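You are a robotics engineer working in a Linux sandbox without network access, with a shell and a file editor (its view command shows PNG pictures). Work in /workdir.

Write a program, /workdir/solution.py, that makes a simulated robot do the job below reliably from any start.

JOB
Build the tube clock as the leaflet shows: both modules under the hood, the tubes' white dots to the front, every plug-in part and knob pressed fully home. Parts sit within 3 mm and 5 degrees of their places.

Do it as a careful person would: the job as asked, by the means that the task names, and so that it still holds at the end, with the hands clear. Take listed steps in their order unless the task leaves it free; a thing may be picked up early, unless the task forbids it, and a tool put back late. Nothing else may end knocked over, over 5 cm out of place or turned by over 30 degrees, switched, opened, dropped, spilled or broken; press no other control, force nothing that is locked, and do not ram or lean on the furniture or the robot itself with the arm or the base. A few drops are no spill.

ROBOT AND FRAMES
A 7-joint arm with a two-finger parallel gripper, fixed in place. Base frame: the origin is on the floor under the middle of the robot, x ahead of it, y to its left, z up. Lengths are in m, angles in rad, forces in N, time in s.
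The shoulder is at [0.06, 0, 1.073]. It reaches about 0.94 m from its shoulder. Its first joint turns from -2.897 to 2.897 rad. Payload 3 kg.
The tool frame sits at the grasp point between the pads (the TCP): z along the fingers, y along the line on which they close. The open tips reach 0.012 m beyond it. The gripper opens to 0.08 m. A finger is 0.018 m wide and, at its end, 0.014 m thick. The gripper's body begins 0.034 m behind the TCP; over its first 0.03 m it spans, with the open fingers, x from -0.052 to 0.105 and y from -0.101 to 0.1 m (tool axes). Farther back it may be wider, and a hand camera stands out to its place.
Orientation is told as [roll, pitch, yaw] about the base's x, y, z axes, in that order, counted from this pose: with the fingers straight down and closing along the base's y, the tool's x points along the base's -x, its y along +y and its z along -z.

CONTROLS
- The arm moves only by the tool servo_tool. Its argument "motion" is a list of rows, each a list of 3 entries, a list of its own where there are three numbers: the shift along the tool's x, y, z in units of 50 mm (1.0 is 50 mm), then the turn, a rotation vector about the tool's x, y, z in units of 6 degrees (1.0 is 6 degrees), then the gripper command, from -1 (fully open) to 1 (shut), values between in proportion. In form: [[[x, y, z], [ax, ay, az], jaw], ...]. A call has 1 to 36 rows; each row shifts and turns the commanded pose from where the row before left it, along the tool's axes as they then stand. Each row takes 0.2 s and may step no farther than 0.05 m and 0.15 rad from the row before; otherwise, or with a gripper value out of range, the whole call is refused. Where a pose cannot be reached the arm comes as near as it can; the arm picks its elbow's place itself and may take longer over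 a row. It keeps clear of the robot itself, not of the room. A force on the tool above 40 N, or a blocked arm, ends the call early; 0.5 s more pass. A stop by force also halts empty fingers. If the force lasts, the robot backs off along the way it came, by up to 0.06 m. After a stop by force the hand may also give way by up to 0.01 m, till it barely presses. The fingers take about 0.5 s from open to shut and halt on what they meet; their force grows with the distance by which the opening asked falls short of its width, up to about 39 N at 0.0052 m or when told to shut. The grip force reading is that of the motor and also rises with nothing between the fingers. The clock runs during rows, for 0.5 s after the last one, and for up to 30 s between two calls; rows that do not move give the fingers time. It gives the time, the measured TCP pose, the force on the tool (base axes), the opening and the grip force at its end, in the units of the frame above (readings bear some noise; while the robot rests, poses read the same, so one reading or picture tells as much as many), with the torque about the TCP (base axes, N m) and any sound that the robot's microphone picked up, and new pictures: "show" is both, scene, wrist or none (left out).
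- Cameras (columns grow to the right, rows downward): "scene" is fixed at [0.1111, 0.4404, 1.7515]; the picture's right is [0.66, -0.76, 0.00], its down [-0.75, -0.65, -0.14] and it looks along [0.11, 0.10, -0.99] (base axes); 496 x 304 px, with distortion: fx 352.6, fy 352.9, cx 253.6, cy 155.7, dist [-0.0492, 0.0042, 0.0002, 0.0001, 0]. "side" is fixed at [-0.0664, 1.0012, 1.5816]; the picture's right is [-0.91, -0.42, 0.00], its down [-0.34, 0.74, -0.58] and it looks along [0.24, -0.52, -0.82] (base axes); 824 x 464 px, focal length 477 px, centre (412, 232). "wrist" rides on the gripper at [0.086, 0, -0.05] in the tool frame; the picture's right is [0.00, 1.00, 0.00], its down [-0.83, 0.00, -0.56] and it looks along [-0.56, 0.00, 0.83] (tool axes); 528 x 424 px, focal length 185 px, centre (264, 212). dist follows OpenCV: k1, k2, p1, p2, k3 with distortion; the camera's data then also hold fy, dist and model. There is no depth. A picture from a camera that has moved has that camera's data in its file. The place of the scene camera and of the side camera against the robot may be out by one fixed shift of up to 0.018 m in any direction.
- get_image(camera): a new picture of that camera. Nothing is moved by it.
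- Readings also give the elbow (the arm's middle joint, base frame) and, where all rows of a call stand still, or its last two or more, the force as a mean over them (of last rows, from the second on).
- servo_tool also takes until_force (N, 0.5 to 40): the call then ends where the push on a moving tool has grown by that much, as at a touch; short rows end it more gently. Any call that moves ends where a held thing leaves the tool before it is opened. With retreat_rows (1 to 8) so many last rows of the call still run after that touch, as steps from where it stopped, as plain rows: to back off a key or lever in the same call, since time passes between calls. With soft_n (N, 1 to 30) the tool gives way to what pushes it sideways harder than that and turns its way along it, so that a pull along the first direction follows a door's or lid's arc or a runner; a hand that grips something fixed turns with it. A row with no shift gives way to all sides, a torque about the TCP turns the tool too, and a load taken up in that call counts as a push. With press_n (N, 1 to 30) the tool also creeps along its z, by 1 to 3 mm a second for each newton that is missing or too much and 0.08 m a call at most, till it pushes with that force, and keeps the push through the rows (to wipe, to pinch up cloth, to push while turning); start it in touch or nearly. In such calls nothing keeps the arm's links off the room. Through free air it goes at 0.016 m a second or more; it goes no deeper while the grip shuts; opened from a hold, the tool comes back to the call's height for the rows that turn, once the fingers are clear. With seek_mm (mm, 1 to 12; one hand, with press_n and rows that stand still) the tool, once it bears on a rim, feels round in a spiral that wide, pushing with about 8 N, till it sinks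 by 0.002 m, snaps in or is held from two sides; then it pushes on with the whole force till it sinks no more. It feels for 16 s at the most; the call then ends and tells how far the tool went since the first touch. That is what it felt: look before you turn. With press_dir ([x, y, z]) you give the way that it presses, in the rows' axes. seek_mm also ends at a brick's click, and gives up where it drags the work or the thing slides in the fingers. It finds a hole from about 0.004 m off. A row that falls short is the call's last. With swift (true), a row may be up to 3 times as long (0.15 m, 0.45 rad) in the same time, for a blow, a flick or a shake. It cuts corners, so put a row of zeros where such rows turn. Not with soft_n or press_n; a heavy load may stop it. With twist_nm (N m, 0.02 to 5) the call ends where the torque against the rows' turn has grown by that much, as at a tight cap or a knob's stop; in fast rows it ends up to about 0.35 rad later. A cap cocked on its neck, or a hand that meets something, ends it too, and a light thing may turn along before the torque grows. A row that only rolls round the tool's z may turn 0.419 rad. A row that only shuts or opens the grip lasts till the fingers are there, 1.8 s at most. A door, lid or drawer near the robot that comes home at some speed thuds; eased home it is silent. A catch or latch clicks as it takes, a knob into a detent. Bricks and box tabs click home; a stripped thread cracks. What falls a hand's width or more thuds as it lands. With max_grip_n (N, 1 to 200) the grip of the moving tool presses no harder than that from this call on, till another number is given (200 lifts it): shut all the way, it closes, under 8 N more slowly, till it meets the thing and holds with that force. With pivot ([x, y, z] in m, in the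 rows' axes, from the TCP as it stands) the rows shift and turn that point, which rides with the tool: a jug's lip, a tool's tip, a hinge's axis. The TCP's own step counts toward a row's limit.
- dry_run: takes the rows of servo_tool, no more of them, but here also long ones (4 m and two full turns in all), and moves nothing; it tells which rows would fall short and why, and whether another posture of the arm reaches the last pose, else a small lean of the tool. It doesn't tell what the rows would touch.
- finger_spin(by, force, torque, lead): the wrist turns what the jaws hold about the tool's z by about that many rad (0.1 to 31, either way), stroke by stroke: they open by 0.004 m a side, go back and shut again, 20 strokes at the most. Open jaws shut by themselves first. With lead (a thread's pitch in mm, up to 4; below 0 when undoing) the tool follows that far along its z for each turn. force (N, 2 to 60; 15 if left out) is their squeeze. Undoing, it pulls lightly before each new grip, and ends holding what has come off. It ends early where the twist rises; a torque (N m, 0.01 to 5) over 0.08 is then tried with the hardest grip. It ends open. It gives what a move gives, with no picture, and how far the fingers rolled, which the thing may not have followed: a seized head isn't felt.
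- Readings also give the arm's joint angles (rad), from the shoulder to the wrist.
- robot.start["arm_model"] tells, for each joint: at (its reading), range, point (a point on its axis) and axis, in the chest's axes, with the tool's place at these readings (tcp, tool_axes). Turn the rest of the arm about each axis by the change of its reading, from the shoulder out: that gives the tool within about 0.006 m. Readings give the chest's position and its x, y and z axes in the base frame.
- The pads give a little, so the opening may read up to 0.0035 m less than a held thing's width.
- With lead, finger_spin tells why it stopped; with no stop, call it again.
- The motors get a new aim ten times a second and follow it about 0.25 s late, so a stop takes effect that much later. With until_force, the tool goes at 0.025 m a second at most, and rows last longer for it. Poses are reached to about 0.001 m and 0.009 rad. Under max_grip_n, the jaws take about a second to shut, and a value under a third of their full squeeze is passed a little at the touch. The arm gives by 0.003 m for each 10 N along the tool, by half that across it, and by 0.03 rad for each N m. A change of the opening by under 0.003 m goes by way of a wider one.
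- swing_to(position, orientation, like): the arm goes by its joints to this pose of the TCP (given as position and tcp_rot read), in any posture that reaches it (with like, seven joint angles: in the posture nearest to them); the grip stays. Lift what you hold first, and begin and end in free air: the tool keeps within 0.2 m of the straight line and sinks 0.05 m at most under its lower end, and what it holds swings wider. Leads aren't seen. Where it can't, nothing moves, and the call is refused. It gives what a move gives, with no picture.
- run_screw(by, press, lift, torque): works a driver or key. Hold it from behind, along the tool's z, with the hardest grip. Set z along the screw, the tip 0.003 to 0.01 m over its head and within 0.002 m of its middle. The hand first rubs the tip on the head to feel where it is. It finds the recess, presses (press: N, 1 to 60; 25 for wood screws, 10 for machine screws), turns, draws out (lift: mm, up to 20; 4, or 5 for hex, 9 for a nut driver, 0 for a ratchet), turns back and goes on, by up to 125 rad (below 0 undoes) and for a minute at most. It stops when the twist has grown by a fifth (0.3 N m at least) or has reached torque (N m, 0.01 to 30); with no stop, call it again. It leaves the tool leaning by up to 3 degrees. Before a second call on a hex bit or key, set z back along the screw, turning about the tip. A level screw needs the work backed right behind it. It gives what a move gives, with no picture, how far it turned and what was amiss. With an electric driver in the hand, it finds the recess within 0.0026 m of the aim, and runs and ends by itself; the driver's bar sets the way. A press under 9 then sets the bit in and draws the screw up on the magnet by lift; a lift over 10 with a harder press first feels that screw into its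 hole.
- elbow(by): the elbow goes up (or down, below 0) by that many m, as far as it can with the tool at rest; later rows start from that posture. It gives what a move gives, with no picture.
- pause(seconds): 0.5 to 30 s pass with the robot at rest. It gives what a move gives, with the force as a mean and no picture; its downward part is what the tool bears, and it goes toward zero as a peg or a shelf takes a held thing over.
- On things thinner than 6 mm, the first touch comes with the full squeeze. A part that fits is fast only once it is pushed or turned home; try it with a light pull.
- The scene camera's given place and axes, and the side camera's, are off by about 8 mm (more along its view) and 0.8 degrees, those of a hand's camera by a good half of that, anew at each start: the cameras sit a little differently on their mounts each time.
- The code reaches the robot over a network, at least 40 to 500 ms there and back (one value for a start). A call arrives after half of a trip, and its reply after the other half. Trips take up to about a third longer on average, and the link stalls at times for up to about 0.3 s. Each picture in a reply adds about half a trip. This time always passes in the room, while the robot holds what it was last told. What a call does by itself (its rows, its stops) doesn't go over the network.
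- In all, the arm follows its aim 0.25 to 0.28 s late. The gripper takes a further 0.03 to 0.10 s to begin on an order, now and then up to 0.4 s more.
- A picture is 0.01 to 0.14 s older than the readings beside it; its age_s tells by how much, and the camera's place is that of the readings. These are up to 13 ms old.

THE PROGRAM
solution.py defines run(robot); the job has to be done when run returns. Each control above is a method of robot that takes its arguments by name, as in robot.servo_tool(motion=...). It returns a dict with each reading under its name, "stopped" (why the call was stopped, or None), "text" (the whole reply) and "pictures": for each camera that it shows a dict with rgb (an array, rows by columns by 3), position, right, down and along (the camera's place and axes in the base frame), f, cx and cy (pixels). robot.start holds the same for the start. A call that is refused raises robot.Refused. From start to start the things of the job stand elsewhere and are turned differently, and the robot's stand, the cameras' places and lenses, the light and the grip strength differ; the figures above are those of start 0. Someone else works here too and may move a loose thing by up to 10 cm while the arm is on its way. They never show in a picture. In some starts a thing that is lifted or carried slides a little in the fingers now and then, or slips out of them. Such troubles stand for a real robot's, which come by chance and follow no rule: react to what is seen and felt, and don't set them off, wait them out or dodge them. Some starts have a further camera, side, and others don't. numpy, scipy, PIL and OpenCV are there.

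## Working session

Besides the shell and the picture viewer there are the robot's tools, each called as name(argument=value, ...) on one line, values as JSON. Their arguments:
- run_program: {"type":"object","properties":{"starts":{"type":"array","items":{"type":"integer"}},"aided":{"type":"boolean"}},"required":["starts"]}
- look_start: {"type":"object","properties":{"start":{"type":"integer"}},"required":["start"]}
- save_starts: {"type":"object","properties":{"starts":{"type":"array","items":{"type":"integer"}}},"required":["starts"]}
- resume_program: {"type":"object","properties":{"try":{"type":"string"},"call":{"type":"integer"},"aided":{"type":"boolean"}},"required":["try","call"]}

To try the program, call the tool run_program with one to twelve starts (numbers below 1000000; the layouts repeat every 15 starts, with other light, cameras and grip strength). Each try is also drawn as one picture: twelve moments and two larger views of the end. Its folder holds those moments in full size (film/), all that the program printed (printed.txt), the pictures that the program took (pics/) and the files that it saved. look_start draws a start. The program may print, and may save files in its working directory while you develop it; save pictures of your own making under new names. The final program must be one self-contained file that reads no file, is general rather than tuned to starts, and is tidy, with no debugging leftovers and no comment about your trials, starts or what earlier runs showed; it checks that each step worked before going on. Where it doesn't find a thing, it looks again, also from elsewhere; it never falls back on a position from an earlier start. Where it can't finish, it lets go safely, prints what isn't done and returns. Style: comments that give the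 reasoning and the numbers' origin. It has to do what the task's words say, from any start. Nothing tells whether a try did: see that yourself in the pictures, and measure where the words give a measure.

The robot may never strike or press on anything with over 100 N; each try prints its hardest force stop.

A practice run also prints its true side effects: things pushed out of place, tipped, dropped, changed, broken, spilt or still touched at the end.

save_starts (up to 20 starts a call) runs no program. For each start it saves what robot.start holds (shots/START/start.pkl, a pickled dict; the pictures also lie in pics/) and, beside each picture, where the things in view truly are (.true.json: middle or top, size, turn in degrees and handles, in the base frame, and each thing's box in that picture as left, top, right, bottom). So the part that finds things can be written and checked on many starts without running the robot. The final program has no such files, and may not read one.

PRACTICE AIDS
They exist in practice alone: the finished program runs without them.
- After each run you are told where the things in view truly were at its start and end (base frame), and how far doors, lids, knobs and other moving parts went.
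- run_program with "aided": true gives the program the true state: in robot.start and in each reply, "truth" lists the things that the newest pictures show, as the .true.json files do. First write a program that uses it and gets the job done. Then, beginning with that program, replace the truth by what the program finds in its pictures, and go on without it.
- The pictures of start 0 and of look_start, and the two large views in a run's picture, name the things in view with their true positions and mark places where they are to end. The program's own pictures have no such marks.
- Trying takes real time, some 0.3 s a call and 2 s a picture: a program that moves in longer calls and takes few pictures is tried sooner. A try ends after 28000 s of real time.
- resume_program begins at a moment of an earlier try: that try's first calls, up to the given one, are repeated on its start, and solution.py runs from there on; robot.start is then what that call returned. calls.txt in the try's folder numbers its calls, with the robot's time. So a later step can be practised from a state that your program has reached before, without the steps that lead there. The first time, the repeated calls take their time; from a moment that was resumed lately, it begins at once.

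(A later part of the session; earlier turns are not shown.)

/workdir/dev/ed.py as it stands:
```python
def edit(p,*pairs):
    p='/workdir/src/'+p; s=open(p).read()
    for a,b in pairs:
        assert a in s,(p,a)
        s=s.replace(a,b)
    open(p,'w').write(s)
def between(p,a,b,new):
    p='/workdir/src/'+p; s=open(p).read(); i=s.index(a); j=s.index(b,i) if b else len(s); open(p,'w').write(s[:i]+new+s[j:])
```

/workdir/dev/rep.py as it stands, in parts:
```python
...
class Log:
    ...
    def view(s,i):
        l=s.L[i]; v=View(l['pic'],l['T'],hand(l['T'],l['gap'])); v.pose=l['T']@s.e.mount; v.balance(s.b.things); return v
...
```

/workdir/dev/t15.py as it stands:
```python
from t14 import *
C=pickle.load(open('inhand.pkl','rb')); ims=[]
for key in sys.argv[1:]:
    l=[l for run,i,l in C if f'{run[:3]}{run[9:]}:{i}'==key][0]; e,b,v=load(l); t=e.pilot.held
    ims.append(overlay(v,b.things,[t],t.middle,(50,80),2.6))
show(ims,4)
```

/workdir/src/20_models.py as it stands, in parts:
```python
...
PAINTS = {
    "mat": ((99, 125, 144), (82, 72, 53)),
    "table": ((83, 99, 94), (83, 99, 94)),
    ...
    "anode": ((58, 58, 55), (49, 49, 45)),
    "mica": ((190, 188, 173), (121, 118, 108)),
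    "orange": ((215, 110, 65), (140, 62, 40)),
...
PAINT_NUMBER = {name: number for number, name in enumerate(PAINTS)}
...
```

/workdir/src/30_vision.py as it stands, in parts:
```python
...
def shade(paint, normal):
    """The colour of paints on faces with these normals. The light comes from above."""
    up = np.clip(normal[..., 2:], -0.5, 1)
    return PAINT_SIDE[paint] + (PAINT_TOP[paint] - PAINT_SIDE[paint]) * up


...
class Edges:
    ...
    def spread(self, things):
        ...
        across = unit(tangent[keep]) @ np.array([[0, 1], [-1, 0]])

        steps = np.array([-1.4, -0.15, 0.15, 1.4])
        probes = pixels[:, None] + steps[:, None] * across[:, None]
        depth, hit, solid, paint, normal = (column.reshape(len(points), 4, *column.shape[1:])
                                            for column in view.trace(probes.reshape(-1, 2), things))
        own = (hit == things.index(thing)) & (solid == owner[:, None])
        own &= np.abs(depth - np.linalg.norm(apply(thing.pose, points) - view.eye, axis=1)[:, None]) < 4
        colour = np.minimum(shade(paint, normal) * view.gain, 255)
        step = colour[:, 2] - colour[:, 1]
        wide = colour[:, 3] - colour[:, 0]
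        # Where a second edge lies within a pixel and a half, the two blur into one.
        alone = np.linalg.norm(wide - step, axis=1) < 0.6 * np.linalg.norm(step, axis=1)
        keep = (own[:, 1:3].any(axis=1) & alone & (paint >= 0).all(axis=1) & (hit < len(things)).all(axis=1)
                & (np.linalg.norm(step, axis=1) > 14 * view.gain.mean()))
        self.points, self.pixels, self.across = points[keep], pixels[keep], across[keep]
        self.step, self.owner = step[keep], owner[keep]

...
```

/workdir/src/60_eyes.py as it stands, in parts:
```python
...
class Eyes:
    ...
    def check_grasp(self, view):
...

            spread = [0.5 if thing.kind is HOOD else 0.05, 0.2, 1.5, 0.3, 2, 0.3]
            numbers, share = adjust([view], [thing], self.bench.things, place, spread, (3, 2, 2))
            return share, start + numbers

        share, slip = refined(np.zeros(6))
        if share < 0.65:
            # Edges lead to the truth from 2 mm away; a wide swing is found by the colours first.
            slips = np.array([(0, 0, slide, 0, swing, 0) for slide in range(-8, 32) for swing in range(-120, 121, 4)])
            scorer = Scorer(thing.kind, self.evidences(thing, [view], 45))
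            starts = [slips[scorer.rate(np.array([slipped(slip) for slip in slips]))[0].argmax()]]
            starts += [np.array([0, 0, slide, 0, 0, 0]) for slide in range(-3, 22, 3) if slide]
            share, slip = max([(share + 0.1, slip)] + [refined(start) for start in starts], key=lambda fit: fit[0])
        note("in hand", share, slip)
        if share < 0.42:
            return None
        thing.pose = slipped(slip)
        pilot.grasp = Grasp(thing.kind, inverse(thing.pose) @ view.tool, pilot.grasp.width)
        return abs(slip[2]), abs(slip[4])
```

View /workdir/pics/a.png

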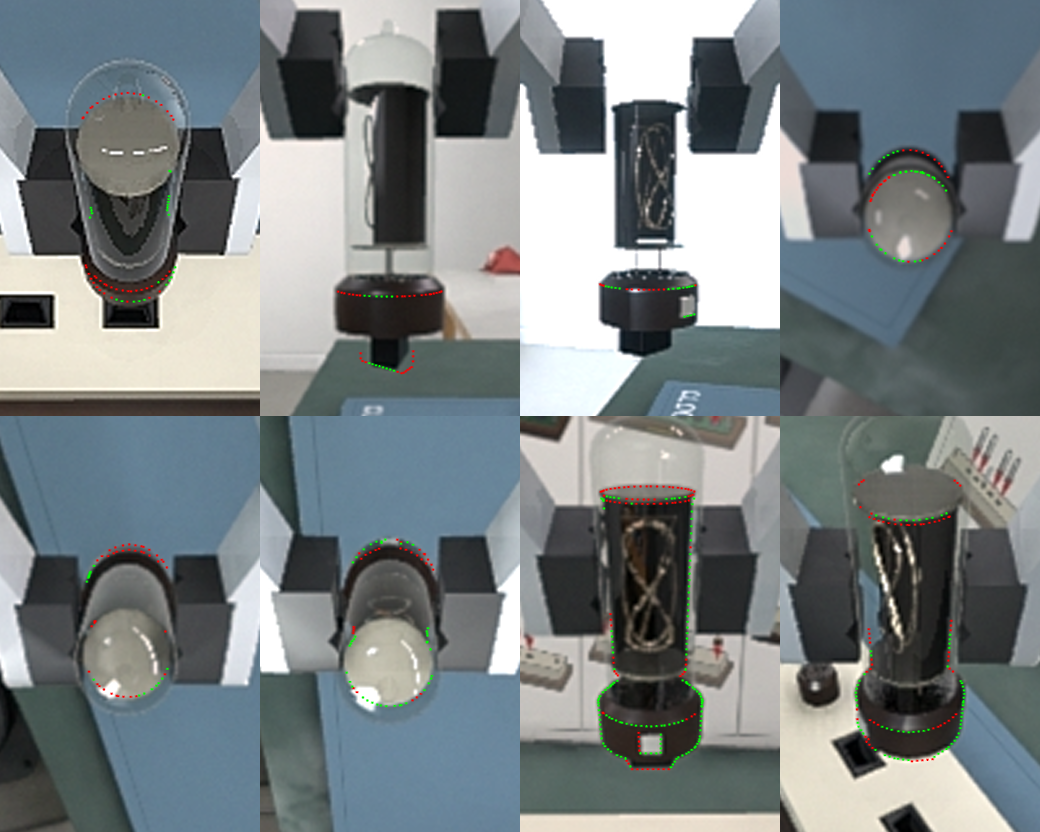

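```bash
cd /workdir/dev; export OMP_NUM_THREADS=1; cat > e.py <<'E'
from ed import *
edit('20_models.py',
 ('''"mica": ((190, 188, 173), (121, 118, 108)),''','''"mica": ((165, 163, 150), (165, 163, 150)),'''),
 ('''    "mat": ((99''','''    "room": ((140, 140, 138), (140, 140, 138)),
    "mat": ((99'''))
edit('30_vision.py',
 ('''        colour = np.minimum(shade(paint, normal) * view.gain, 255)
''','''        # Whatever lies beyond the table is taken to be a middling grey.
        paint[hit < 0] = PAINT_NUMBER["room"]
        colour = np.minimum(shade(paint, normal) * view.gain, 255)
'''))
edit('60_eyes.py',
 ("for slide in range(-8, 32)","for slide in range(-2, 32)"),
 ("for slide in range(-3, 22, 3) if slide]","for slide in range(3, 22, 3)]"))
E
python3 e.py; python3 t15.py 02156:57 0170:67 0188:108 0184:47 0180:66 01935:60 0170:53 01935:54; python3 t14.py number
```

```text
('number', 60) 0184 47 0:ok 3:ok 7:ok 13:(0.4 0 10.7 -0.7)
('number', -105) 0188 87 0:(2.1 0.4 1.2 0.4) 3:(2 0.4 1.2 0.4) 7:ok 13:ok
('number', 75) 01942 60 0:ok 3:ok 7:(0.3 0.4 2 -0.1) 13:ok
('number', 30) 02156 57 0:ok 3:ok 7:(-0.3 0.2 8.1 0.8) 13:(-0.4 0.3 7.9 1.1)
bad 6 of 92 median err [0.36 0.33 0.47 0.46] 87 s
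```

View /workdir/pics/a.png

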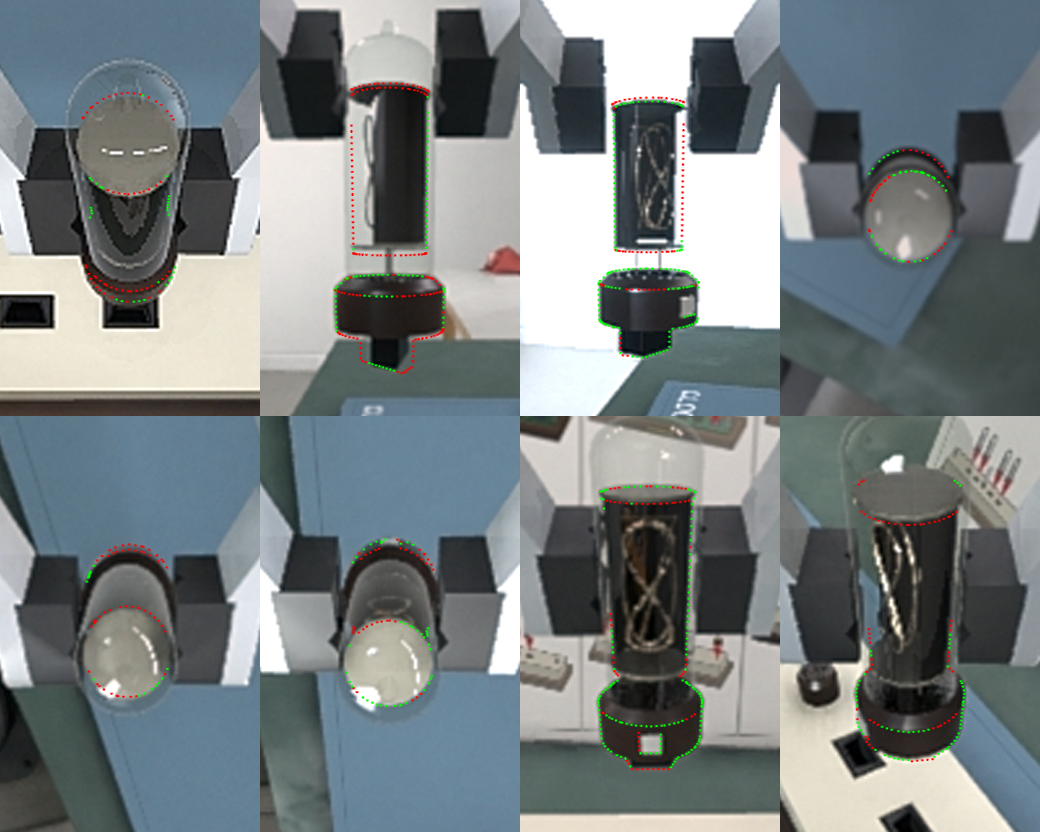

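```bash
cd /workdir && ls && wc -l src/* && cat build.sh && cat src/00_head.py src/10_geometry.py src/20_models.py
```

```text
__pycache__
build.sh
dev
pics
runs
shots
solution.py
src
start0
summ.py
    11 src/00_head.py
   190 src/10_geometry.py
   189 src/20_models.py
   359 src/30_vision.py
   170 src/40_arm.py
   199 src/50_bench.py
   293 src/60_eyes.py
   230 src/70_plans.py
   222 src/80_hands.py
   165 src/90_job.py
  2028 total
#!/bin/bash
# ./build.sh [extra dev files]  -> solution.py
cd /workdir; cat src/*.py "$@" > solution.py; python3 -m py_compile solution.py && wc -l solution.py
"""Build the tube clock."""

import contextlib
import copy
import functools
import itertools

import cv2
import numpy as np
from scipy.spatial import ConvexHull
from scipy.spatial.transform import Rotation

# ---------------------------------------------------------------------------
# Geometry. Lengths are in mm, poses are 4 x 4 matrices.
# ---------------------------------------------------------------------------

UP = np.array([0.0, 0.0, 1.0])


def pose(rotation=None, place=(0, 0, 0)):
    matrix = np.eye(4)
    if rotation is not None:
        matrix[:3, :3] = rotation
    matrix[:3, 3] = place
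    return matrix


def shift(x, y, z):
    return pose(place=(x, y, z))


def turn(axis, degrees):
    return twist([0, 0, 0] + [degrees * (axis == name) for name in "xyz"])


def twist(six):
    """The pose of a shift (mm) and a rotation vector (degrees)."""
    return pose(cv2.Rodrigues(np.radians(np.asarray(six[3:], float)))[0], six[:3])


def untwist(matrix):
    return np.r_[matrix[:3, 3], Rotation.from_matrix(matrix[:3, :3]).as_rotvec(degrees=True)]


def inverse(matrix):
    return pose(matrix[:3, :3].T, -matrix[:3, :3].T @ matrix[:3, 3])


def apply(matrix, points):
    return np.asarray(points, float) @ matrix[:3, :3].T + matrix[:3, 3]


def moved(matrix, offset):
    """A pose shifted along the axes of the frame that it is given in."""
    return pose(matrix[:3, :3], matrix[:3, 3] + offset)


def swivelled(matrix, centre, degrees):
    """A pose turned about the upright through a point."""
    return shift(*centre) @ turn("z", degrees) @ shift(*-centre) @ matrix


def apart(first, second):
    """Distance (mm) and angle (degrees) between two poses."""
    six = untwist(inverse(first) @ second)
    return np.linalg.norm(six[:3]), np.linalg.norm(six[3:])


def blend(first, second, share):
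    return first @ twist(untwist(inverse(first) @ second) * share)


def unit(vectors):
    return vectors / np.maximum(np.linalg.norm(vectors, axis=-1, keepdims=True), 1e-9)


def heading(vector):
    return np.degrees(np.arctan2(vector[1], vector[0]))


def lean(matrix):
    """Degrees between a pose's z and straight up."""
    return np.degrees(np.arccos(np.clip(matrix[2, 2], -1, 1)))


class Solid:
    """The convex hull of some points, in one paint."""

    def __init__(self, points, paint):
        self.points = np.asarray(points, float)
        self.paint = paint
        hull = ConvexHull(self.points)
        same = np.abs(hull.equations[:, None] - hull.equations[None]).max(axis=2) < 1e-4
        first, face = np.unique(same.argmax(axis=1), return_inverse=True)
        self.normals, self.offsets = hull.equations[first, :3], hull.equations[first, 3]
        self.triangles, self.triangle_faces, self.area = hull.simplices, face, hull.area
        edges = [(*np.delete(hull.simplices[i], k), face[i], face[j])
                 for i, others in enumerate(hull.neighbors) for k, j in enumerate(others)
                 if face[i] < face[j]]
        self.edges = np.array(edges)
        self.middle = (self.points.min(axis=0) + self.points.max(axis=0)) / 2
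        self.radius = np.linalg.norm(self.points - self.middle, axis=1).max()

    def cast(self, origin, rays):
        """Where unit rays enter (inf for a miss), and by which face."""
        height = self.normals @ origin + self.offsets
        slope = rays @ self.normals.T
        crossing = -height / np.where(np.abs(slope) < 1e-9, 1e-9, slope)
        entries = np.where(slope <= -1e-9, crossing, -np.inf)
        leaves = np.where(slope > -1e-9, crossing, np.inf).min(axis=1)
        enters = entries.max(axis=1)
        return np.where((enters < leaves) & (enters > 0), enters, np.inf), entries.argmax(axis=1)

    def distance(self, points):
        """Height over the nearest face plane: below 0 inside, a little short near corners."""
        return (points @ self.normals.T + self.offsets).max(axis=-1)

    def surface(self, spacing):
        """Points spread evenly over the faces, with their normals."""
        a, b, c = self.points[self.triangles].transpose(1, 0, 2)
        area = np.cumsum(np.linalg.norm(np.cross(b - a, c - a), axis=1) / 2)
        index = np.arange(max(12, int(self.area / spacing ** 2))) + 0.5
        which = np.searchsorted(area, index / len(index) * area[-1])
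        # Multiples of the plastic number's powers fill a square without clumps.
        s, t = np.sqrt(index * 0.754878 % 1)[:, None], (index * 0.569840 % 1)[:, None]
        points = a[which] * (1 - s) + s * (b[which] * (1 - t) + c[which] * t)
        return points, self.normals[self.triangle_faces[which]]


def box(xs, ys, zs, paint=None):
    """A box between bounds; a single number is a size about zero."""
    xs, ys, zs = ((-s / 2, s / 2) if np.isscalar(s) else s for s in (xs, ys, zs))
    return Solid([(x, y, z) for x in xs for y in ys for z in zs], paint)


def lathe(profile, paint=None, at=(0, 0), sides=24):
    """A round body about z from (radius, height) pairs."""
    angle = np.arange(sides) * 2 * np.pi / sides
    # Corners stand a little out, so that the polygon's mean radius is the one asked for.
    grow = 2 / (1 + np.cos(np.pi / sides))
    return Solid([(at[0] + grow * r * np.cos(a), at[1] + grow * r * np.sin(a), z)
                  for r, z in profile for a in angle], paint)


def rod(radius, low, high, paint=None, at=(0, 0), sides=24):
    return lathe([(radius, low), (radius, high)], paint, at, sides)


def ball(radius, height, paint):
    angle = np.radians([-75, -45, -15, 15, 45, 75])
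    return lathe(list(zip(radius * np.cos(angle), height + radius * np.sin(angle))), paint, sides=12)


class Shape:
    """Solids that move as one."""

    def __init__(self, *solids):
        self.solids = solids
        self.points = np.vstack([s.points for s in solids])
        self.middle = (self.points.min(axis=0) + self.points.max(axis=0)) / 2
        self.radius = np.linalg.norm(self.points - self.middle, axis=1).max()
        self.ends = np.vstack([s.points[s.edges[:, :2]] for s in solids])
        self.sides = np.vstack([s.normals[s.edges[:, 2:]] for s in solids])
        self.owner = np.concatenate([np.full(len(s.edges), i) for i, s in enumerate(solids)])

    def cast(self, origin, rays):
        """Depth, solid number and normal of what unit rays meet first."""
        depth = np.full(len(rays), np.inf)
        number, normal = np.full(len(rays), -1), np.zeros((len(rays), 3))
        for i, solid in enumerate(self.solids):
            near = passing(origin, rays, solid.middle, solid.radius)
            if len(near):
                reach, face = solid.cast(origin, rays[near])
                first = reach < depth[near]
                near = near[first]
                depth[near], number[near], normal[near] = reach[first], i, solid.normals[face[first]]
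        return depth, number, normal

    def distance(self, points):
        return np.min([s.distance(points) for s in self.solids], axis=0)

    def surface(self, spacing):
        """Points on the outside, with their normals, solid numbers and areas."""
        found = []
        for i, solid in enumerate(self.solids):
            points, normals = solid.surface(spacing)
            outside = self.distance(points + 0.05 * normals) > 0
            count = outside.sum()
            found.append((points[outside], normals[outside], np.full(count, i), np.full(count, solid.area / len(points))))
        return tuple(np.concatenate(column) for column in zip(*found))

    def seams(self, spacing):
        """Points along the sharp edges."""
        sharp = (self.sides[:, 0] * self.sides[:, 1]).sum(axis=1) < 0.8
        return np.vstack([np.linspace(a, b, int(np.linalg.norm(b - a) / spacing) + 2) for a, b in self.ends[sharp]])


def passing(origin, rays, middle, radius):
    """The numbers of the rays whose lines go through a sphere."""
    offset = middle - origin
    return np.flatnonzero(offset @ offset - (rays @ offset) ** 2 < radius ** 2)

# ---------------------------------------------------------------------------
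# The kit: sizes and colours of its pieces. x is to the right, y to the back.
# A plug-in part counts from the middle of its peg's end.
# ---------------------------------------------------------------------------

# Colours (sRGB) of faces that look up, and of those that look sideways.
PAINTS = {
    "room": ((140, 140, 138), (140, 140, 138)),
    "mat": ((99, 125, 144), (82, 72, 53)),
    "table": ((83, 99, 94), (83, 99, 94)),
    "wood": ((103, 85, 75), (46, 39, 34)),
    "circuit": ((50, 90, 64), (26, 45, 30)),
    "black": ((36, 37, 39), (22, 24, 25)),
    "hole": ((36, 40, 38), (36, 40, 38)),
    "steel": ((186, 189, 191), (70, 78, 74)),
    "cream": ((233, 229, 210), (122, 122, 113)),
    "paper": ((190, 188, 180), (160, 160, 158)),
    "blue": ((45, 80, 165), (14, 40, 85)),
    "purple": ((105, 58, 160), (46, 28, 78)),
    "yellow": ((230, 202, 84), (119, 101, 37)),
    "white": ((240, 243, 241), (156, 161, 160)),
    "brass": ((215, 170, 60), (56, 53, 22)),
    "brown": ((54, 48, 47), (33, 28, 28)),
    "anode": ((58, 58, 55), (49, 49, 45)),
    "mica": ((165, 163, 150), (165, 163, 150)),
    "orange": ((215, 110, 65), (140, 62, 40)),
}
PAINT_NUMBER = {name: number for number, name in enumerate(PAINTS)}
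PAINT_TOP, PAINT_SIDE = np.array(list(PAINTS.values()), np.float32).transpose(1, 0, 2)

# 200 directions spread evenly over the sphere, a golden angle apart.
SIDES = np.array([(np.sqrt(1 - z * z) * np.cos(2.39996 * i), np.sqrt(1 - z * z) * np.sin(2.39996 * i), z)
                  for i, z in enumerate(np.linspace(-0.995, 0.995, 200))])


class Kind:
    """What a piece looks like; unseen adds solids, such as glass, that only take up room.

    A broad piece is too large to be covered with points, so corners are tested against it instead.
    """

    def __init__(self, name, looks, unseen=(), broad=False):
        self.name, self.broad = name, broad
        self.looks, self.body = Shape(*looks), Shape(*looks, *unseen)
        self.paints = np.array([PAINT_NUMBER.get(solid.paint, -1) for solid in looks])

    def dots(self):
        """Points on the body, closer together on its edges, to test for collisions."""
        spacing = 15 if self.broad else 4
        return np.vstack([self.body.surface(spacing)[0], self.body.seams(spacing * 0.75)])

    @functools.lru_cache
    def skin(self, count):
        """About so many points on what is seen: places, normals, paint numbers, and areas from all SIDES.

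        From a side where the piece hides a point behind another of its solids, the point's area is 0.
        """
        area = sum(solid.area for solid in self.looks.solids)
        surface = self.looks.surface(np.sqrt(area / count))
        points, normals, solids, areas = (column[self.paints[surface[2]] >= 0] for column in surface)
        shown = []
        for eye in self.body.middle + SIDES * 8 * self.body.radius:
            depth, first, _ = self.looks.cast(eye, unit(points - eye))
            shown.append((first == solids) | (depth > np.linalg.norm(points - eye, axis=1) - 0.5))
        return points, normals, self.paints[solids], areas * shown


class Part(Kind):
    """A piece that is picked up.

    mark is its most telling paint. pinches lists where the pads may hold it:
    middle, direction of closing, width, and a cost for the less good ones. It slides by stroke
    into its place. fold is the turn after which it looks and fits the same: 0 for any turn.
    """

    def __init__(self, name, looks, mark, pinches, stroke, fold=360, unseen=()):
        super().__init__(name, looks, unseen)
        self.mark, self.pinches, self.stroke, self.fold = PAINT_NUMBER[mark], pinches, stroke, fold
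        self.hull = Solid(self.body.points[ConvexHull(self.body.points).vertices], None)
        # A slender part falls over unless it is set down quite upright.
        size = np.ptp(self.body.points, axis=0)
        self.slender = size[2] > 2 * size[0]
        self.grain = self.body.surface(1.5)[0]


class Thing:
    def __init__(self, kind, place):
        self.kind, self.pose = kind, place
        self.oriented = True  # false for a tube whose dot has not been seen
        self.doubted = False  # true while it is being handled, and its place has to be seen again

    @property
    def middle(self):
        return apply(self.pose, self.kind.body.middle)


def block(at, size, heights, paint):
    return box(*((a - s / 2, a + s / 2) for a, s in zip(at, size)), heights, paint)


def peg(back, front, depth, length):
    """Pegs that fit only one way round are wider at the back."""
    return Solid([(side * width / 2, y, z) for width, y in ((back, depth / 2), (front, -depth / 2))
                  for side in (-1, 1) for z in (0, length)], "black")


def all_round(middle, width, cost):
    """Pinches across a round body, every 15 degrees."""
    return [(middle, (np.cos(a), np.sin(a), 0), width, cost) for a in np.radians(np.arange(0, 180, 15))]


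ALONG_X, ALONG_Y, ALONG_Z = np.eye(3)
TUBE_SOCKETS, MODULE_SOCKETS, SHAFTS = (-72, 72, -34, 34), {"blue": -112, "purple": 112}, (-144, 144)
MODULE_HOLDERS = {"blue": (225, -85), "purple": (-225, -85)}

TABLE = Kind("table", [box(1100, (-168, 550), (-30, -10), "table")], [box(1600, (-300, 800), (-60, -10))], broad=True)
MAT = Kind("mat", [box(720, 300, (-10, 0), "mat")], broad=True)
# No loose part stands higher than a tube in its holder; the hand crosses the table above that.
HEADROOM = Kind("headroom", [box(1200, (-280, 300), (-10, 70))], broad=True)
HOLDERS = Kind("holders", [block((x, 70), (19.6, 11.6), (0, 10), "black") for x in (-300, -230, 230, 300)]
               + [block(at, (21, 11.6), (0, 10), "black") for at in MODULE_HOLDERS.values()]
               + [block((-230, -6), (10, 8), (0, 10), "black")])
LEAFLET = Kind("leaflet", [box(420, 193, (0, 3), "paper"),
                           Solid([(x, y + t, z) for x in (-210, 210) for t in (0, 4)
                                  for y, z in ((-96.5, 3), (52, 264))], "paper")], broad=True)
BASE = Kind("base", [box(344, 90, (2, 22), "wood"), box(306, 46, (22, 24.2), "circuit"),
                     box(10, 8, (24, 54.5), "black")]
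            + [block((x, 0), (19, 11), (24, 54.5), "black") for x in TUBE_SOCKETS]
            + [block((x, 0), (21, 11), (24, 33), paint) for paint, x in MODULE_SOCKETS.items()]
            + [block((x, 13.5), (18, 7), (24, 27), "black") for x in (-53, 53)]
            + [block((x, 0), (12, 12), (24, 31), "steel") for x in SHAFTS]
            + [rod(3, 31, 66, "steel", (x, 0), 12) for x in SHAFTS])

HOOD = Part("hood",
            [box(320, 58, (0, 32), "cream"), box(11, 9.5, (31, 32.1), "hole")]
            + [block((x, 0), (19.6, 11.6), (31, 32.1), "hole") for x in TUBE_SOCKETS]
            + [rod(3.7, 31, 32.1, "hole", (x, 0), 12) for x in SHAFTS],
            mark="cream", stroke=14,
            pinches=[((x, 0, 24), ALONG_Y, 58, abs(x) / 10) for x in (0, -20, 20, -45, 45)])
BOARD_PINCHES = ([((0, y, z), ALONG_X, 26, cost) for y, z, cost in ((4, 15, 1), (-2, 15, 3), (10, 15, 3), (-8, 12, 8))]
                 + [((0, 0, 10), ALONG_Y, 36, 10)])
MODULE_PEG, STRIPE = peg(15.2, 11.2, 5.8, 9.1), box(24.6, (-17.2, -13.1), (10, 10.9), "white")
BLUE = Part("blue module",
            [MODULE_PEG, box(26, 36, (9.1, 10.8), "blue"), STRIPE,
             box(24.5, (-6.7, 17.3), (10.8, 20.2), "blue"), box(11.7, (-6.8, 17.4), (10.8, 20.3), "yellow")],
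            mark="blue", stroke=7,
            pinches=[((0, 5.3, 16.5), ALONG_Y, 24.2, 0)] + BOARD_PINCHES)
PURPLE = Part("purple module",
              [MODULE_PEG, box(26, 36, (9.1, 10.8), "purple"), STRIPE,
               rod(12.7, 10.8, 19.3, "purple", (0, 4)), rod(10, 19.3, 20, "white", (0, 4))],
              mark="purple", stroke=7,
              pinches=all_round((0, 4, 16.5), 25.4, 0) + BOARD_PINCHES)
TUBE = Part("number tube",
            [peg(13.6, 9.2, 5.4, 8.2), lathe([(11.7, 8.2), (11.7, 17), (9.5, 19)], "brown"),
             box(4.6, (-12, -11), (10.6, 15.6), "white"), rod(7.7, 24.6, 55.4, "anode"), rod(8.2, 55.4, 56, "mica")],
            unseen=[lathe([(10, 19), (10, 59), (7.5, 65), (2, 68)])], mark="anode", stroke=8,
            pinches=all_round((0, 0, 41), 20, 0) + all_round((0, 0, 50), 20, 1) + all_round((0, 0, 34), 20, 2)
            + [((0, 0, 34), ALONG_Z, 68, 15)])
LAMP = Part("colon lamp",
            [peg(5.6, 5.6, 3.8, 8), lathe([(7.4, 8), (7.4, 16.9), (6.1, 18.7)], "brown"),
             ball(3, 33.5, "orange"), ball(3, 46.5, "orange")],
            unseen=[lathe([(6.5, 19), (6.5, 53), (4.5, 57), (1, 58)])], mark="brown", stroke=8, fold=180,
            pinches=all_round((0, 0, 33), 13, 0) + all_round((0, 0, 41), 13, 1.5) + all_round((0, 0, 48), 13, 4)
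            + [((0, 0, 29), ALONG_Z, 58, 15)])
KNOB = Part("knob", [rod(9.85, 0, 15.7, "brass"), rod(3, -0.1, 1, "hole", sides=12)],
            mark="brass", stroke=10, fold=0, pinches=all_round((0, 0, 8), 20.5, 0))
# The cores of a tube's dot and of a knob's bore, which blur does not reach, on the bodies that can hide them.
DOT = Kind("white dot", [box(2.6, (-12, -11.6), (11.8, 14.4), "white"), rod(11.7, 8.2, 17)])
BORE = Kind("bore", [rod(1.8, -0.1, 0.1, "hole", sides=12), rod(9.85, 0, 15.7)])
COVERED = Kind("base with hood", [*BASE.looks.solids, box(320, 58, (22, 54), "cream")])
KIT = {HOOD: 1, BLUE: 1, PURPLE: 1, KNOB: 2, TUBE: 4, LAMP: 1}  # the most telling colours first

# The leaflet's steps in order: each kind of part with its places on the base.
STEPS = [(BLUE, [shift(MODULE_SOCKETS["blue"], 0, 26)]), (PURPLE, [shift(MODULE_SOCKETS["purple"], 0, 26)]),
         (HOOD, [shift(0, 0, 22)]), (LAMP, [shift(0, 0, 46)]),
         (TUBE, [shift(x, 0, 46) for x in TUBE_SOCKETS]), (KNOB, [shift(x, 0, 56) for x in SHAFTS])]
HOLDER_OF = {BLUE: shift(*MODULE_HOLDERS["blue"], 2.5), PURPLE: shift(*MODULE_HOLDERS["purple"], 2.5)}

# The hand in the tool's frame. Behind the fingers all is 3 mm larger than the gripper's given spans.
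FINGER = Kind("finger", [Solid([(x, y, z) for z, half, thick in ((12, 9, 15), (-36, 10.5, 27))
                                for x in (-half, half) for y in (0, thick)], None)])
PALM = Kind("palm", [box(70, 208, (-110, -31))],
            unseen=[box((-55, 108), 52, (-75, -31)), rod(62, -270, -100, sides=12)])


def hand(tool, gap):
    return [Thing(PALM, tool)] + [Thing(FINGER, tool @ turn("z", side) @ shift(0, gap / 2, 0)) for side in (0, 180)]
```

```bash
cd /workdir && cat src/30_vision.py
```

```text
# ---------------------------------------------------------------------------
# Vision: pictures are compared with what the models would look like.
# ---------------------------------------------------------------------------

RANDOM = np.random.default_rng(0)


def camera_pose(picture):
    left, _, right = np.linalg.svd(np.c_[picture["right"], picture["down"], picture["along"]])
    return pose(left @ right, np.asarray(picture["position"]) * 1000)


class View:
    """One picture with its camera; hand holds the gripper's pieces that are in the way."""

    def __init__(self, picture, tool=None, hand=()):
        self.focal = np.array([picture["f"], picture.get("fy", picture["f"])])
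        # The given centre counts from the picture's corner, array indices from a pixel's middle.
        self.centre = np.array([picture["cx"], picture["cy"]]) - 0.5
        self.rgb = picture["rgb"].astype(np.float32)
        if "dist" in picture:
            self.rgb = cv2.undistort(self.rgb, self.lens, np.array(picture["dist"], float))
        self.size = np.array(self.rgb.shape[1::-1])
        self.pose = camera_pose(picture)
        self.tool, self.hand = tool, list(hand)
        self.gain = np.full(3, 0.85, np.float32)

    @property
    def eye(self):
        return self.pose[:3, 3]

    @property
    def lens(self):
        return np.array([[self.focal[0], 0, self.centre[0]], [0, self.focal[1], self.centre[1]], [0, 0, 1]])

    def about(self, point, reach):
        """The piece of the picture that shows the space within reach of a point."""
        corners = self.project(point + np.array(list(itertools.product((-reach, reach), repeat=3))))
        low = np.clip(corners.min(axis=0), 0, self.size - 4).astype(int)
        high = np.clip(corners.max(axis=0), low + 4, self.size).astype(int)
        piece = copy.copy(self)
        piece.rgb, piece.size, piece.centre = self.rgb[low[1]:high[1], low[0]:high[0]], high - low, self.centre - low
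        return piece

    def project(self, points):
        local = (points - self.eye) @ self.pose[:3, :3]
        return local[..., :2] / np.maximum(local[..., 2:], 1.0) * self.focal + self.centre

    def rays(self, pixels):
        flat = (pixels - self.centre) / self.focal
        return unit(np.c_[flat, np.ones(len(flat))]) @ self.pose[:3, :3].T

    def contains(self, pixels, border=2):
        return ((pixels >= border) & (pixels <= self.size - 1 - border)).all(axis=-1)

    def grid(self, step):
        return np.stack(np.meshgrid(*(np.arange(step / 2 - 0.5, n, step) for n in self.size)), axis=-1)

    def sample(self, pixels):
        x, y = np.moveaxis(pixels.astype(np.float32), -1, 0)
        return cv2.remap(self.rgb, x, y, cv2.INTER_LINEAR, borderMode=cv2.BORDER_REPLICATE)

    def trace(self, pixels, things):
        """Depth, thing number, solid number, paint number and normal at some pixels."""
        rays = self.rays(pixels)
        depth, normal = np.full(len(rays), np.inf), np.zeros((len(rays), 3))
        owner, solid, paint = np.full((3, len(rays)), -1)
        for i, thing in enumerate(list(things) + self.hand):
            shape, rotation = thing.kind.looks, thing.pose[:3, :3]
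            near = passing(self.eye, rays, apply(thing.pose, shape.middle), shape.radius)
            if len(near):
                reach, number, facing = shape.cast(apply(inverse(thing.pose), self.eye), rays[near] @ rotation)
                first = reach < depth[near]
                near = near[first]
                depth[near], owner[near], solid[near] = reach[first], i, number[first]
                paint[near] = thing.kind.paints[number[first]]
                normal[near] = facing[first] @ rotation.T
        return depth, owner, solid, paint, normal

    def balance(self, things):
        """Take the light's colour and the exposure from the mat and the table."""
        grid = self.grid(12).reshape(-1, 2)
        paint, normal = self.trace(grid, things)[3:]
        seen = self.sample(grid[None])[0]
        for names in (["mat"], ["mat", "table"]):
            plain = np.isin(paint, [PAINT_NUMBER[name] for name in names]) & (normal[:, 2] > 0.9)
            if plain.sum() >= 40:
                self.gain = np.median(seen[plain] / shade(paint[plain], normal[plain]), axis=0)
                return


def shade(paint, normal):
    """The colour of paints on faces with these normals. The light comes from above."""
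    up = np.clip(normal[..., 2:], -0.5, 1)
    return PAINT_SIDE[paint] + (PAINT_TOP[paint] - PAINT_SIDE[paint]) * up


class Evidence:
    """For each pixel of a view: how much better a paint explains it than the known things do."""

    def __init__(self, view, things):
        self.view = view
        step = 2 if view.size.prod() > 40000 else 1  # every other pixel does for a large picture
        grid = view.grid(step)
        depth, _, _, paint, normal = view.trace(grid.reshape(-1, 2), things)

        def full(values):
            image = values.reshape(*grid.shape[:2], -1).astype(np.float32)
            return cv2.resize(image, None, fx=step, fy=step)[:view.size[1], :view.size[0]]

        self.depth = full(np.minimum(depth, 5000))
        self.seen = self.tone(cv2.GaussianBlur(view.rgb, (0, 0), 0.6))
        # Shadows darken what is known by much more than anything brightens it.
        odd = self.mismatch(self.tone(full(shade(paint, normal)) * view.gain), 0.6, 0.25)
        self.odd = np.where(full(paint < 0) > 0, 0.5, odd)
        # The leaflet's print has all colours, so it speaks for nothing.
        self.free, self.misfits = 1 - full(paint == PAINT_NUMBER["paper"]), {}
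        for thing in things:
            if thing.kind in KIT and thing.kind is not HOOD:
                self.explain(thing)

    def tone(self, colour):
        """Logarithms make light a sum; the offset keeps grain in dark colours from counting much."""
        return np.log(np.minimum(colour, 255) + 20 * self.view.gain).astype(np.float32)

    def mismatch(self, expected, darker, brighter):
        """0 for the expected colour, near 1 for one that is off in hue or by more than the light's leeway."""
        change = self.seen - expected
        light = change.mean(axis=2)
        # Sheen and shade change a strong colour's hue more than a grey's.
        hue = change.var(axis=2) / (0.055 + 0.3 * expected.std(axis=-1)) ** 2
        return 1 - np.exp(-hue - np.square(np.square(light / np.where(light < 0, darker, brighter))))

    def misfit(self, paint):
        if paint not in self.misfits:
            shades = self.tone(np.linspace(PAINT_SIDE[paint], PAINT_TOP[paint], 3) * self.view.gain)
            self.misfits[paint] = np.min([self.mismatch(tone, 0.45, 0.45) for tone in shades], axis=0)
        return self.misfits[paint]

    def favour(self, paint):
        # A pixel that is not the background's speaks for a part even where its paint is off.
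        return (self.odd * 1.15 - 0.15 - self.misfit(paint) * 0.85) * self.free

    def explain(self, thing):
        """Keep the pixels of a thing that has been found from speaking for another."""
        corners = self.view.project(apply(thing.pose, thing.kind.body.points))
        if np.ptp(corners, axis=0).max() < 300:  # else it is beside or behind the camera
            cv2.fillConvexPoly(self.free, cv2.convexHull(np.round(corners).astype(np.int32)), 0)

    def locate(self, scaled):
        """Pixel numbers of points given as column, row and 1, times depth; and whether they are in sight."""
        depth = np.maximum(scaled[2], 1)
        x, y = scaled[0] / depth, scaled[1] / depth
        width, height = self.view.size
        inside = (x > 0) & (x < width - 1) & (y > 0) & (y < height - 1) & (depth > 20)
        index = np.where(inside, np.rint(y) * width + np.rint(x), 0).astype(np.int32)
        stretch = 1 + ((x - self.view.centre[0]) ** 2 + (y - self.view.centre[1]) ** 2) / self.view.focal[0] ** 2
        return index, inside & (depth * np.sqrt(stretch) < self.depth.ravel()[index] + 4)

    @property
    def projection(self):
        return self.view.lens @ inverse(self.view.pose)[:3]


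class Likeness(Evidence):
    """Evidence for a mark on a known thing: only the mark's own paint counts."""

    def favour(self, paint):
        return 1 - 2 * self.misfit(paint)


class Scorer:
    """Rates poses of one kind of thing by the colours that its surface would cover in the pictures."""

    def __init__(self, kind, evidences, count=200):
        points, self.normals, paints, self.areas = kind.skin(count)
        self.kind, self.evidences, self.small = kind, evidences, kind.body.radius < 50
        self.points = np.c_[points, np.ones(len(points))].T.astype(np.float32)
        self.heights = (points * self.normals).sum(axis=1)
        used, self.layer = np.unique(paints, return_inverse=True)
        self.favours = [np.array([evidence.favour(paint).ravel() for paint in used]) for evidence in evidences]

    def rate(self, poses):
        """For each pose, the area that speaks for it less that against it, and the area in sight.

        Areas count as large as they show: in mm2 at a distance of 150 mm.
        """
        merit, sight = np.zeros((2, len(poses)))
        for evidence, favour in zip(self.evidences, self.favours):
            eye = np.einsum("nij,ni->nj", poses[:, :3, :3], evidence.view.eye - poses[:, :3, 3])
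            distance = np.linalg.norm(eye - self.kind.body.middle, axis=1)[:, None]
            facing = (eye @ self.normals.T - self.heights) / distance * (150 / distance if self.small else 1) ** 2
            index, seen = evidence.locate((evidence.projection @ poses).astype(np.float32).swapaxes(0, 1) @ self.points)
            side = ((eye - self.kind.body.middle) @ SIDES.T).argmax(axis=1)
            area = np.maximum(facing, 0) * self.areas[side] * seen
            merit += (area * favour[self.layer, index]).sum(axis=1)
            sight += area.sum(axis=1)
        return merit, sight

    def quality(self, place):
        """Near 1 where the thing is, near -1 where it is not, near 0 out of sight."""
        merit, sight = self.rate(place[None])
        return merit[0] / (sight[0] + 50)

    def climb(self, poses, spread, axes=np.eye(3), rounds=14, keep=60, budget=720, mend=lambda poses: poses):
        """The best pose. Each of the best guesses is varied by itself; fewer stay in from round to round.

        spread gives the first variation as shifts (mm) and turns (degrees) along the axes.
        mend makes impossible poses possible.
        """
        poses = mend(poses)
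        middle, merits = self.kind.body.middle, self.rate(poses)[0]
        for scale, count in zip(np.geomspace(1, 0.15, rounds), np.geomspace(keep, 3, rounds).astype(int)):
            best = np.argsort(-merits)[:count]
            poses, merits, brood = poses[best], merits[best], budget // count
            young = np.repeat(poses, brood, axis=0)
            # Varying only some of the six numbers at a time succeeds more often.
            change = RANDOM.normal(size=(len(young), 6)) * (RANDOM.random((len(young), 6)) < 0.6) * spread * scale
            centres = young[:, :3, :3] @ middle + young[:, :3, 3] + change[:, :3] @ axes.T
            turns = Rotation.from_rotvec(change[:, 3:] @ axes.T, degrees=True).as_matrix() @ young[:, :3, :3]
            young = mend(poses_at(turns, middle, centres))
            rated = self.rate(young)[0]
            heirs = rated.reshape(-1, brood).argmax(axis=1) + np.arange(len(poses)) * brood
            better = rated[heirs] > merits
            poses[better], merits[better] = young[heirs[better]], rated[heirs[better]]
        return poses[merits.argmax()]


def poses_at(rotations, point=np.zeros(3), places=0):
    """Poses with these rotations that bring a point of the thing to these places."""
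    poses = np.tile(np.eye(4), (len(rotations), 1, 1))
    poses[:, :3, :3], poses[:, :3, 3] = rotations, places - (rotations @ point[..., None])[..., 0]
    return poses


def yaws(degrees):
    return Rotation.from_rotvec(np.outer(degrees, UP), degrees=True).as_matrix()


def resting(kind, count):
    """Random orientations of a part: a third upright, a third on a face of its hull, a third anyhow."""
    hull, third = kind.hull, count // 3
    normals = hull.surface(1.5)[1]
    down = np.vstack([np.tile(-UP, (third, 1)), normals[RANDOM.integers(len(normals), size=third)],
                      unit(RANDOM.normal(size=(count - 2 * third, 3)))])
    axis = unit(np.cross(down, -UP) + [1e-6, 0, 0])
    tipped = Rotation.from_rotvec(axis * np.arccos(np.clip(-down[:, 2:], -1, 1))).as_matrix()
    return yaws(RANDOM.uniform(0, 360, count)) @ tipped


class Edges:
    """Points on a thing's visible edges, and where one picture shows each of them."""

    def __init__(self, view, thing, things, reach):
        self.view, self.thing = view, thing
        self.spread(things)
        self.target, self.weight = np.zeros((0, 2)), np.zeros(0)
        if len(self.points):
            self.search(reach)

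    def spread(self, things):
        """Choose the points: on outlines and creases, unhidden, with unlike colours on their sides."""
        view, thing, shape = self.view, self.thing, self.thing.kind.looks
        facing = np.einsum("eki,ei->ek", shape.sides,
                           apply(inverse(thing.pose), view.eye) - shape.ends[:, 0]) > 0
        crease = (shape.sides[:, 0] * shape.sides[:, 1]).sum(axis=1) < 0.8
        drawn = (facing[:, 0] != facing[:, 1]) | (facing.all(axis=1) & crease)
        ends, owner = shape.ends[drawn], shape.owner[drawn]
        length = np.linalg.norm(ends[:, 1] - ends[:, 0], axis=1)
        distance = np.linalg.norm(apply(thing.pose, ends.mean(axis=1)) - view.eye, axis=1)
        # A point every 2 pixels, but no more than 60 on one edge.
        count = np.minimum(length * view.focal[0] / np.maximum(distance, 60) / 2, 60)
        mark = np.arange(0.5, count.sum())
        edge = np.searchsorted(np.cumsum(count), mark)
        share = (np.cumsum(count)[edge] - mark) / count[edge]
        along = unit(ends[edge, 1] - ends[edge, 0])
        points = ends[edge, 0] + along * (share * length[edge])[:, None]
        pixels = view.project(apply(thing.pose, points))
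        tangent = view.project(apply(thing.pose, points + 0.2 * along)) - pixels
        keep = view.contains(pixels, 5) & (np.linalg.norm(tangent, axis=1) > 0.02)
        points, pixels, owner = points[keep], pixels[keep], owner[edge][keep]
        across = unit(tangent[keep]) @ np.array([[0, 1], [-1, 0]])

        steps = np.array([-1.4, -0.15, 0.15, 1.4])
        probes = pixels[:, None] + steps[:, None] * across[:, None]
        depth, hit, solid, paint, normal = (column.reshape(len(points), 4, *column.shape[1:])
                                            for column in view.trace(probes.reshape(-1, 2), things))
        own = (hit == things.index(thing)) & (solid == owner[:, None])
        own &= np.abs(depth - np.linalg.norm(apply(thing.pose, points) - view.eye, axis=1)[:, None]) < 4
        # Whatever lies beyond the table is taken to be a middling grey.
        paint[hit < 0] = PAINT_NUMBER["room"]
        colour = np.minimum(shade(paint, normal) * view.gain, 255)
        step = colour[:, 2] - colour[:, 1]
        wide = colour[:, 3] - colour[:, 0]
        # Where a second edge lies within a pixel and a half, the two blur into one.
        alone = np.linalg.norm(wide - step, axis=1) < 0.6 * np.linalg.norm(step, axis=1)
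        keep = (own[:, 1:3].any(axis=1) & alone & (paint >= 0).all(axis=1) & (hit < len(things)).all(axis=1)
                & (np.linalg.norm(step, axis=1) > 14 * view.gain.mean()))
        self.points, self.pixels, self.across = points[keep], pixels[keep], across[keep]
        self.step, self.owner = step[keep], owner[keep]

    def search(self, reach):
        """Look across each edge, reach pixels either way, for the expected change of colour."""
        offsets = np.arange(-reach - 1.5, reach + 1.75, 0.5)
        line = self.pixels[:, None] + offsets[:, None] * self.across[:, None]
        beside = 0.8 * self.across[:, None, ::-1] * [1, -1]
        profile = sum(self.view.sample(line + k * beside) for k in (-1, 0, 1)) / 3
        change = profile[:, 4:] - profile[:, :-4]
        offsets = offsets[2:-2]
        rise = (change * unit(self.step)[:, None]).sum(axis=2)
        likeness = np.clip(rise / (np.linalg.norm(change, axis=2) + 3), 0, 1)
        expected = np.linalg.norm(self.step, axis=1)
        inner = rise[:, 1:-1]
        peak = (inner >= rise[:, :-2]) & (inner > rise[:, 2:])
        merit = (np.minimum(inner, 1.2 * expected[:, None]) * likeness[:, 1:-1] ** 2 * peak
                 * np.exp(-0.5 * (offsets[1:-1] / reach) ** 2))
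        best, rows = merit.argmax(axis=1) + 1, np.arange(len(merit))
        before, top, after = (rise[rows, best + k] for k in (-1, 0, 1))
        vertex = 0.25 * (before - after) / np.minimum(before - 2 * top + after, -1e-6)
        self.target = self.pixels + (offsets[best] + np.clip(vertex, -0.25, 0.25))[:, None] * self.across
        found = merit.max(axis=1) > np.maximum(0.15 * expected, 5)
        # Grain moves a faint edge more than a strong one.
        self.weight = found / (0.25 + 5 / np.maximum(top, 1))

    def misfit(self):
        """Pixels from the model's edges, as they lie now, to those seen."""
        return ((self.view.project(apply(self.thing.pose, self.points)) - self.target) * self.across).sum(axis=1)


def adjust(views, subjects, things, place, spread, reaches):
    """Find the numbers at which place(numbers) makes the subjects' edges match the pictures.

    spread is how far each number is believed to be from zero beforehand. Gives the numbers
    and the share of the edge points that are found within a pixel.
    """
    spread = np.asarray(spread, float)
    numbers = np.zeros(len(spread))
    for reach in reaches:
        place(numbers)
        edges = [Edges(view, subject, things, reach) for view in views for subject in subjects]
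        # Neighbouring points share their errors; about four of them count as one.
        weight = np.concatenate([e.weight for e in edges]) / 2
        if np.count_nonzero(weight) < 8:
            return numbers, 0.0

        def misfit(trial):
            place(trial)
            return np.concatenate([e.misfit() for e in edges])

        error = misfit(numbers)
        slope = np.array([misfit(numbers + 0.01 * row) - error for row in np.eye(len(spread))]).T / 0.01
        change = np.zeros(len(spread))
        for tolerance in np.geomspace(reach, max(1.0, reach / 4), 5):
            trust = weight ** 2 / (1 + ((error + slope @ change) / tolerance) ** 2) ** 2
            change = -np.linalg.solve((slope.T * trust) @ slope + np.diag(spread ** -2),
                                      (slope.T * trust) @ error + numbers / spread ** 2)
        numbers = numbers + change
    return numbers, float(np.mean((np.abs(misfit(numbers)) < 1) & (weight > 0)))
```

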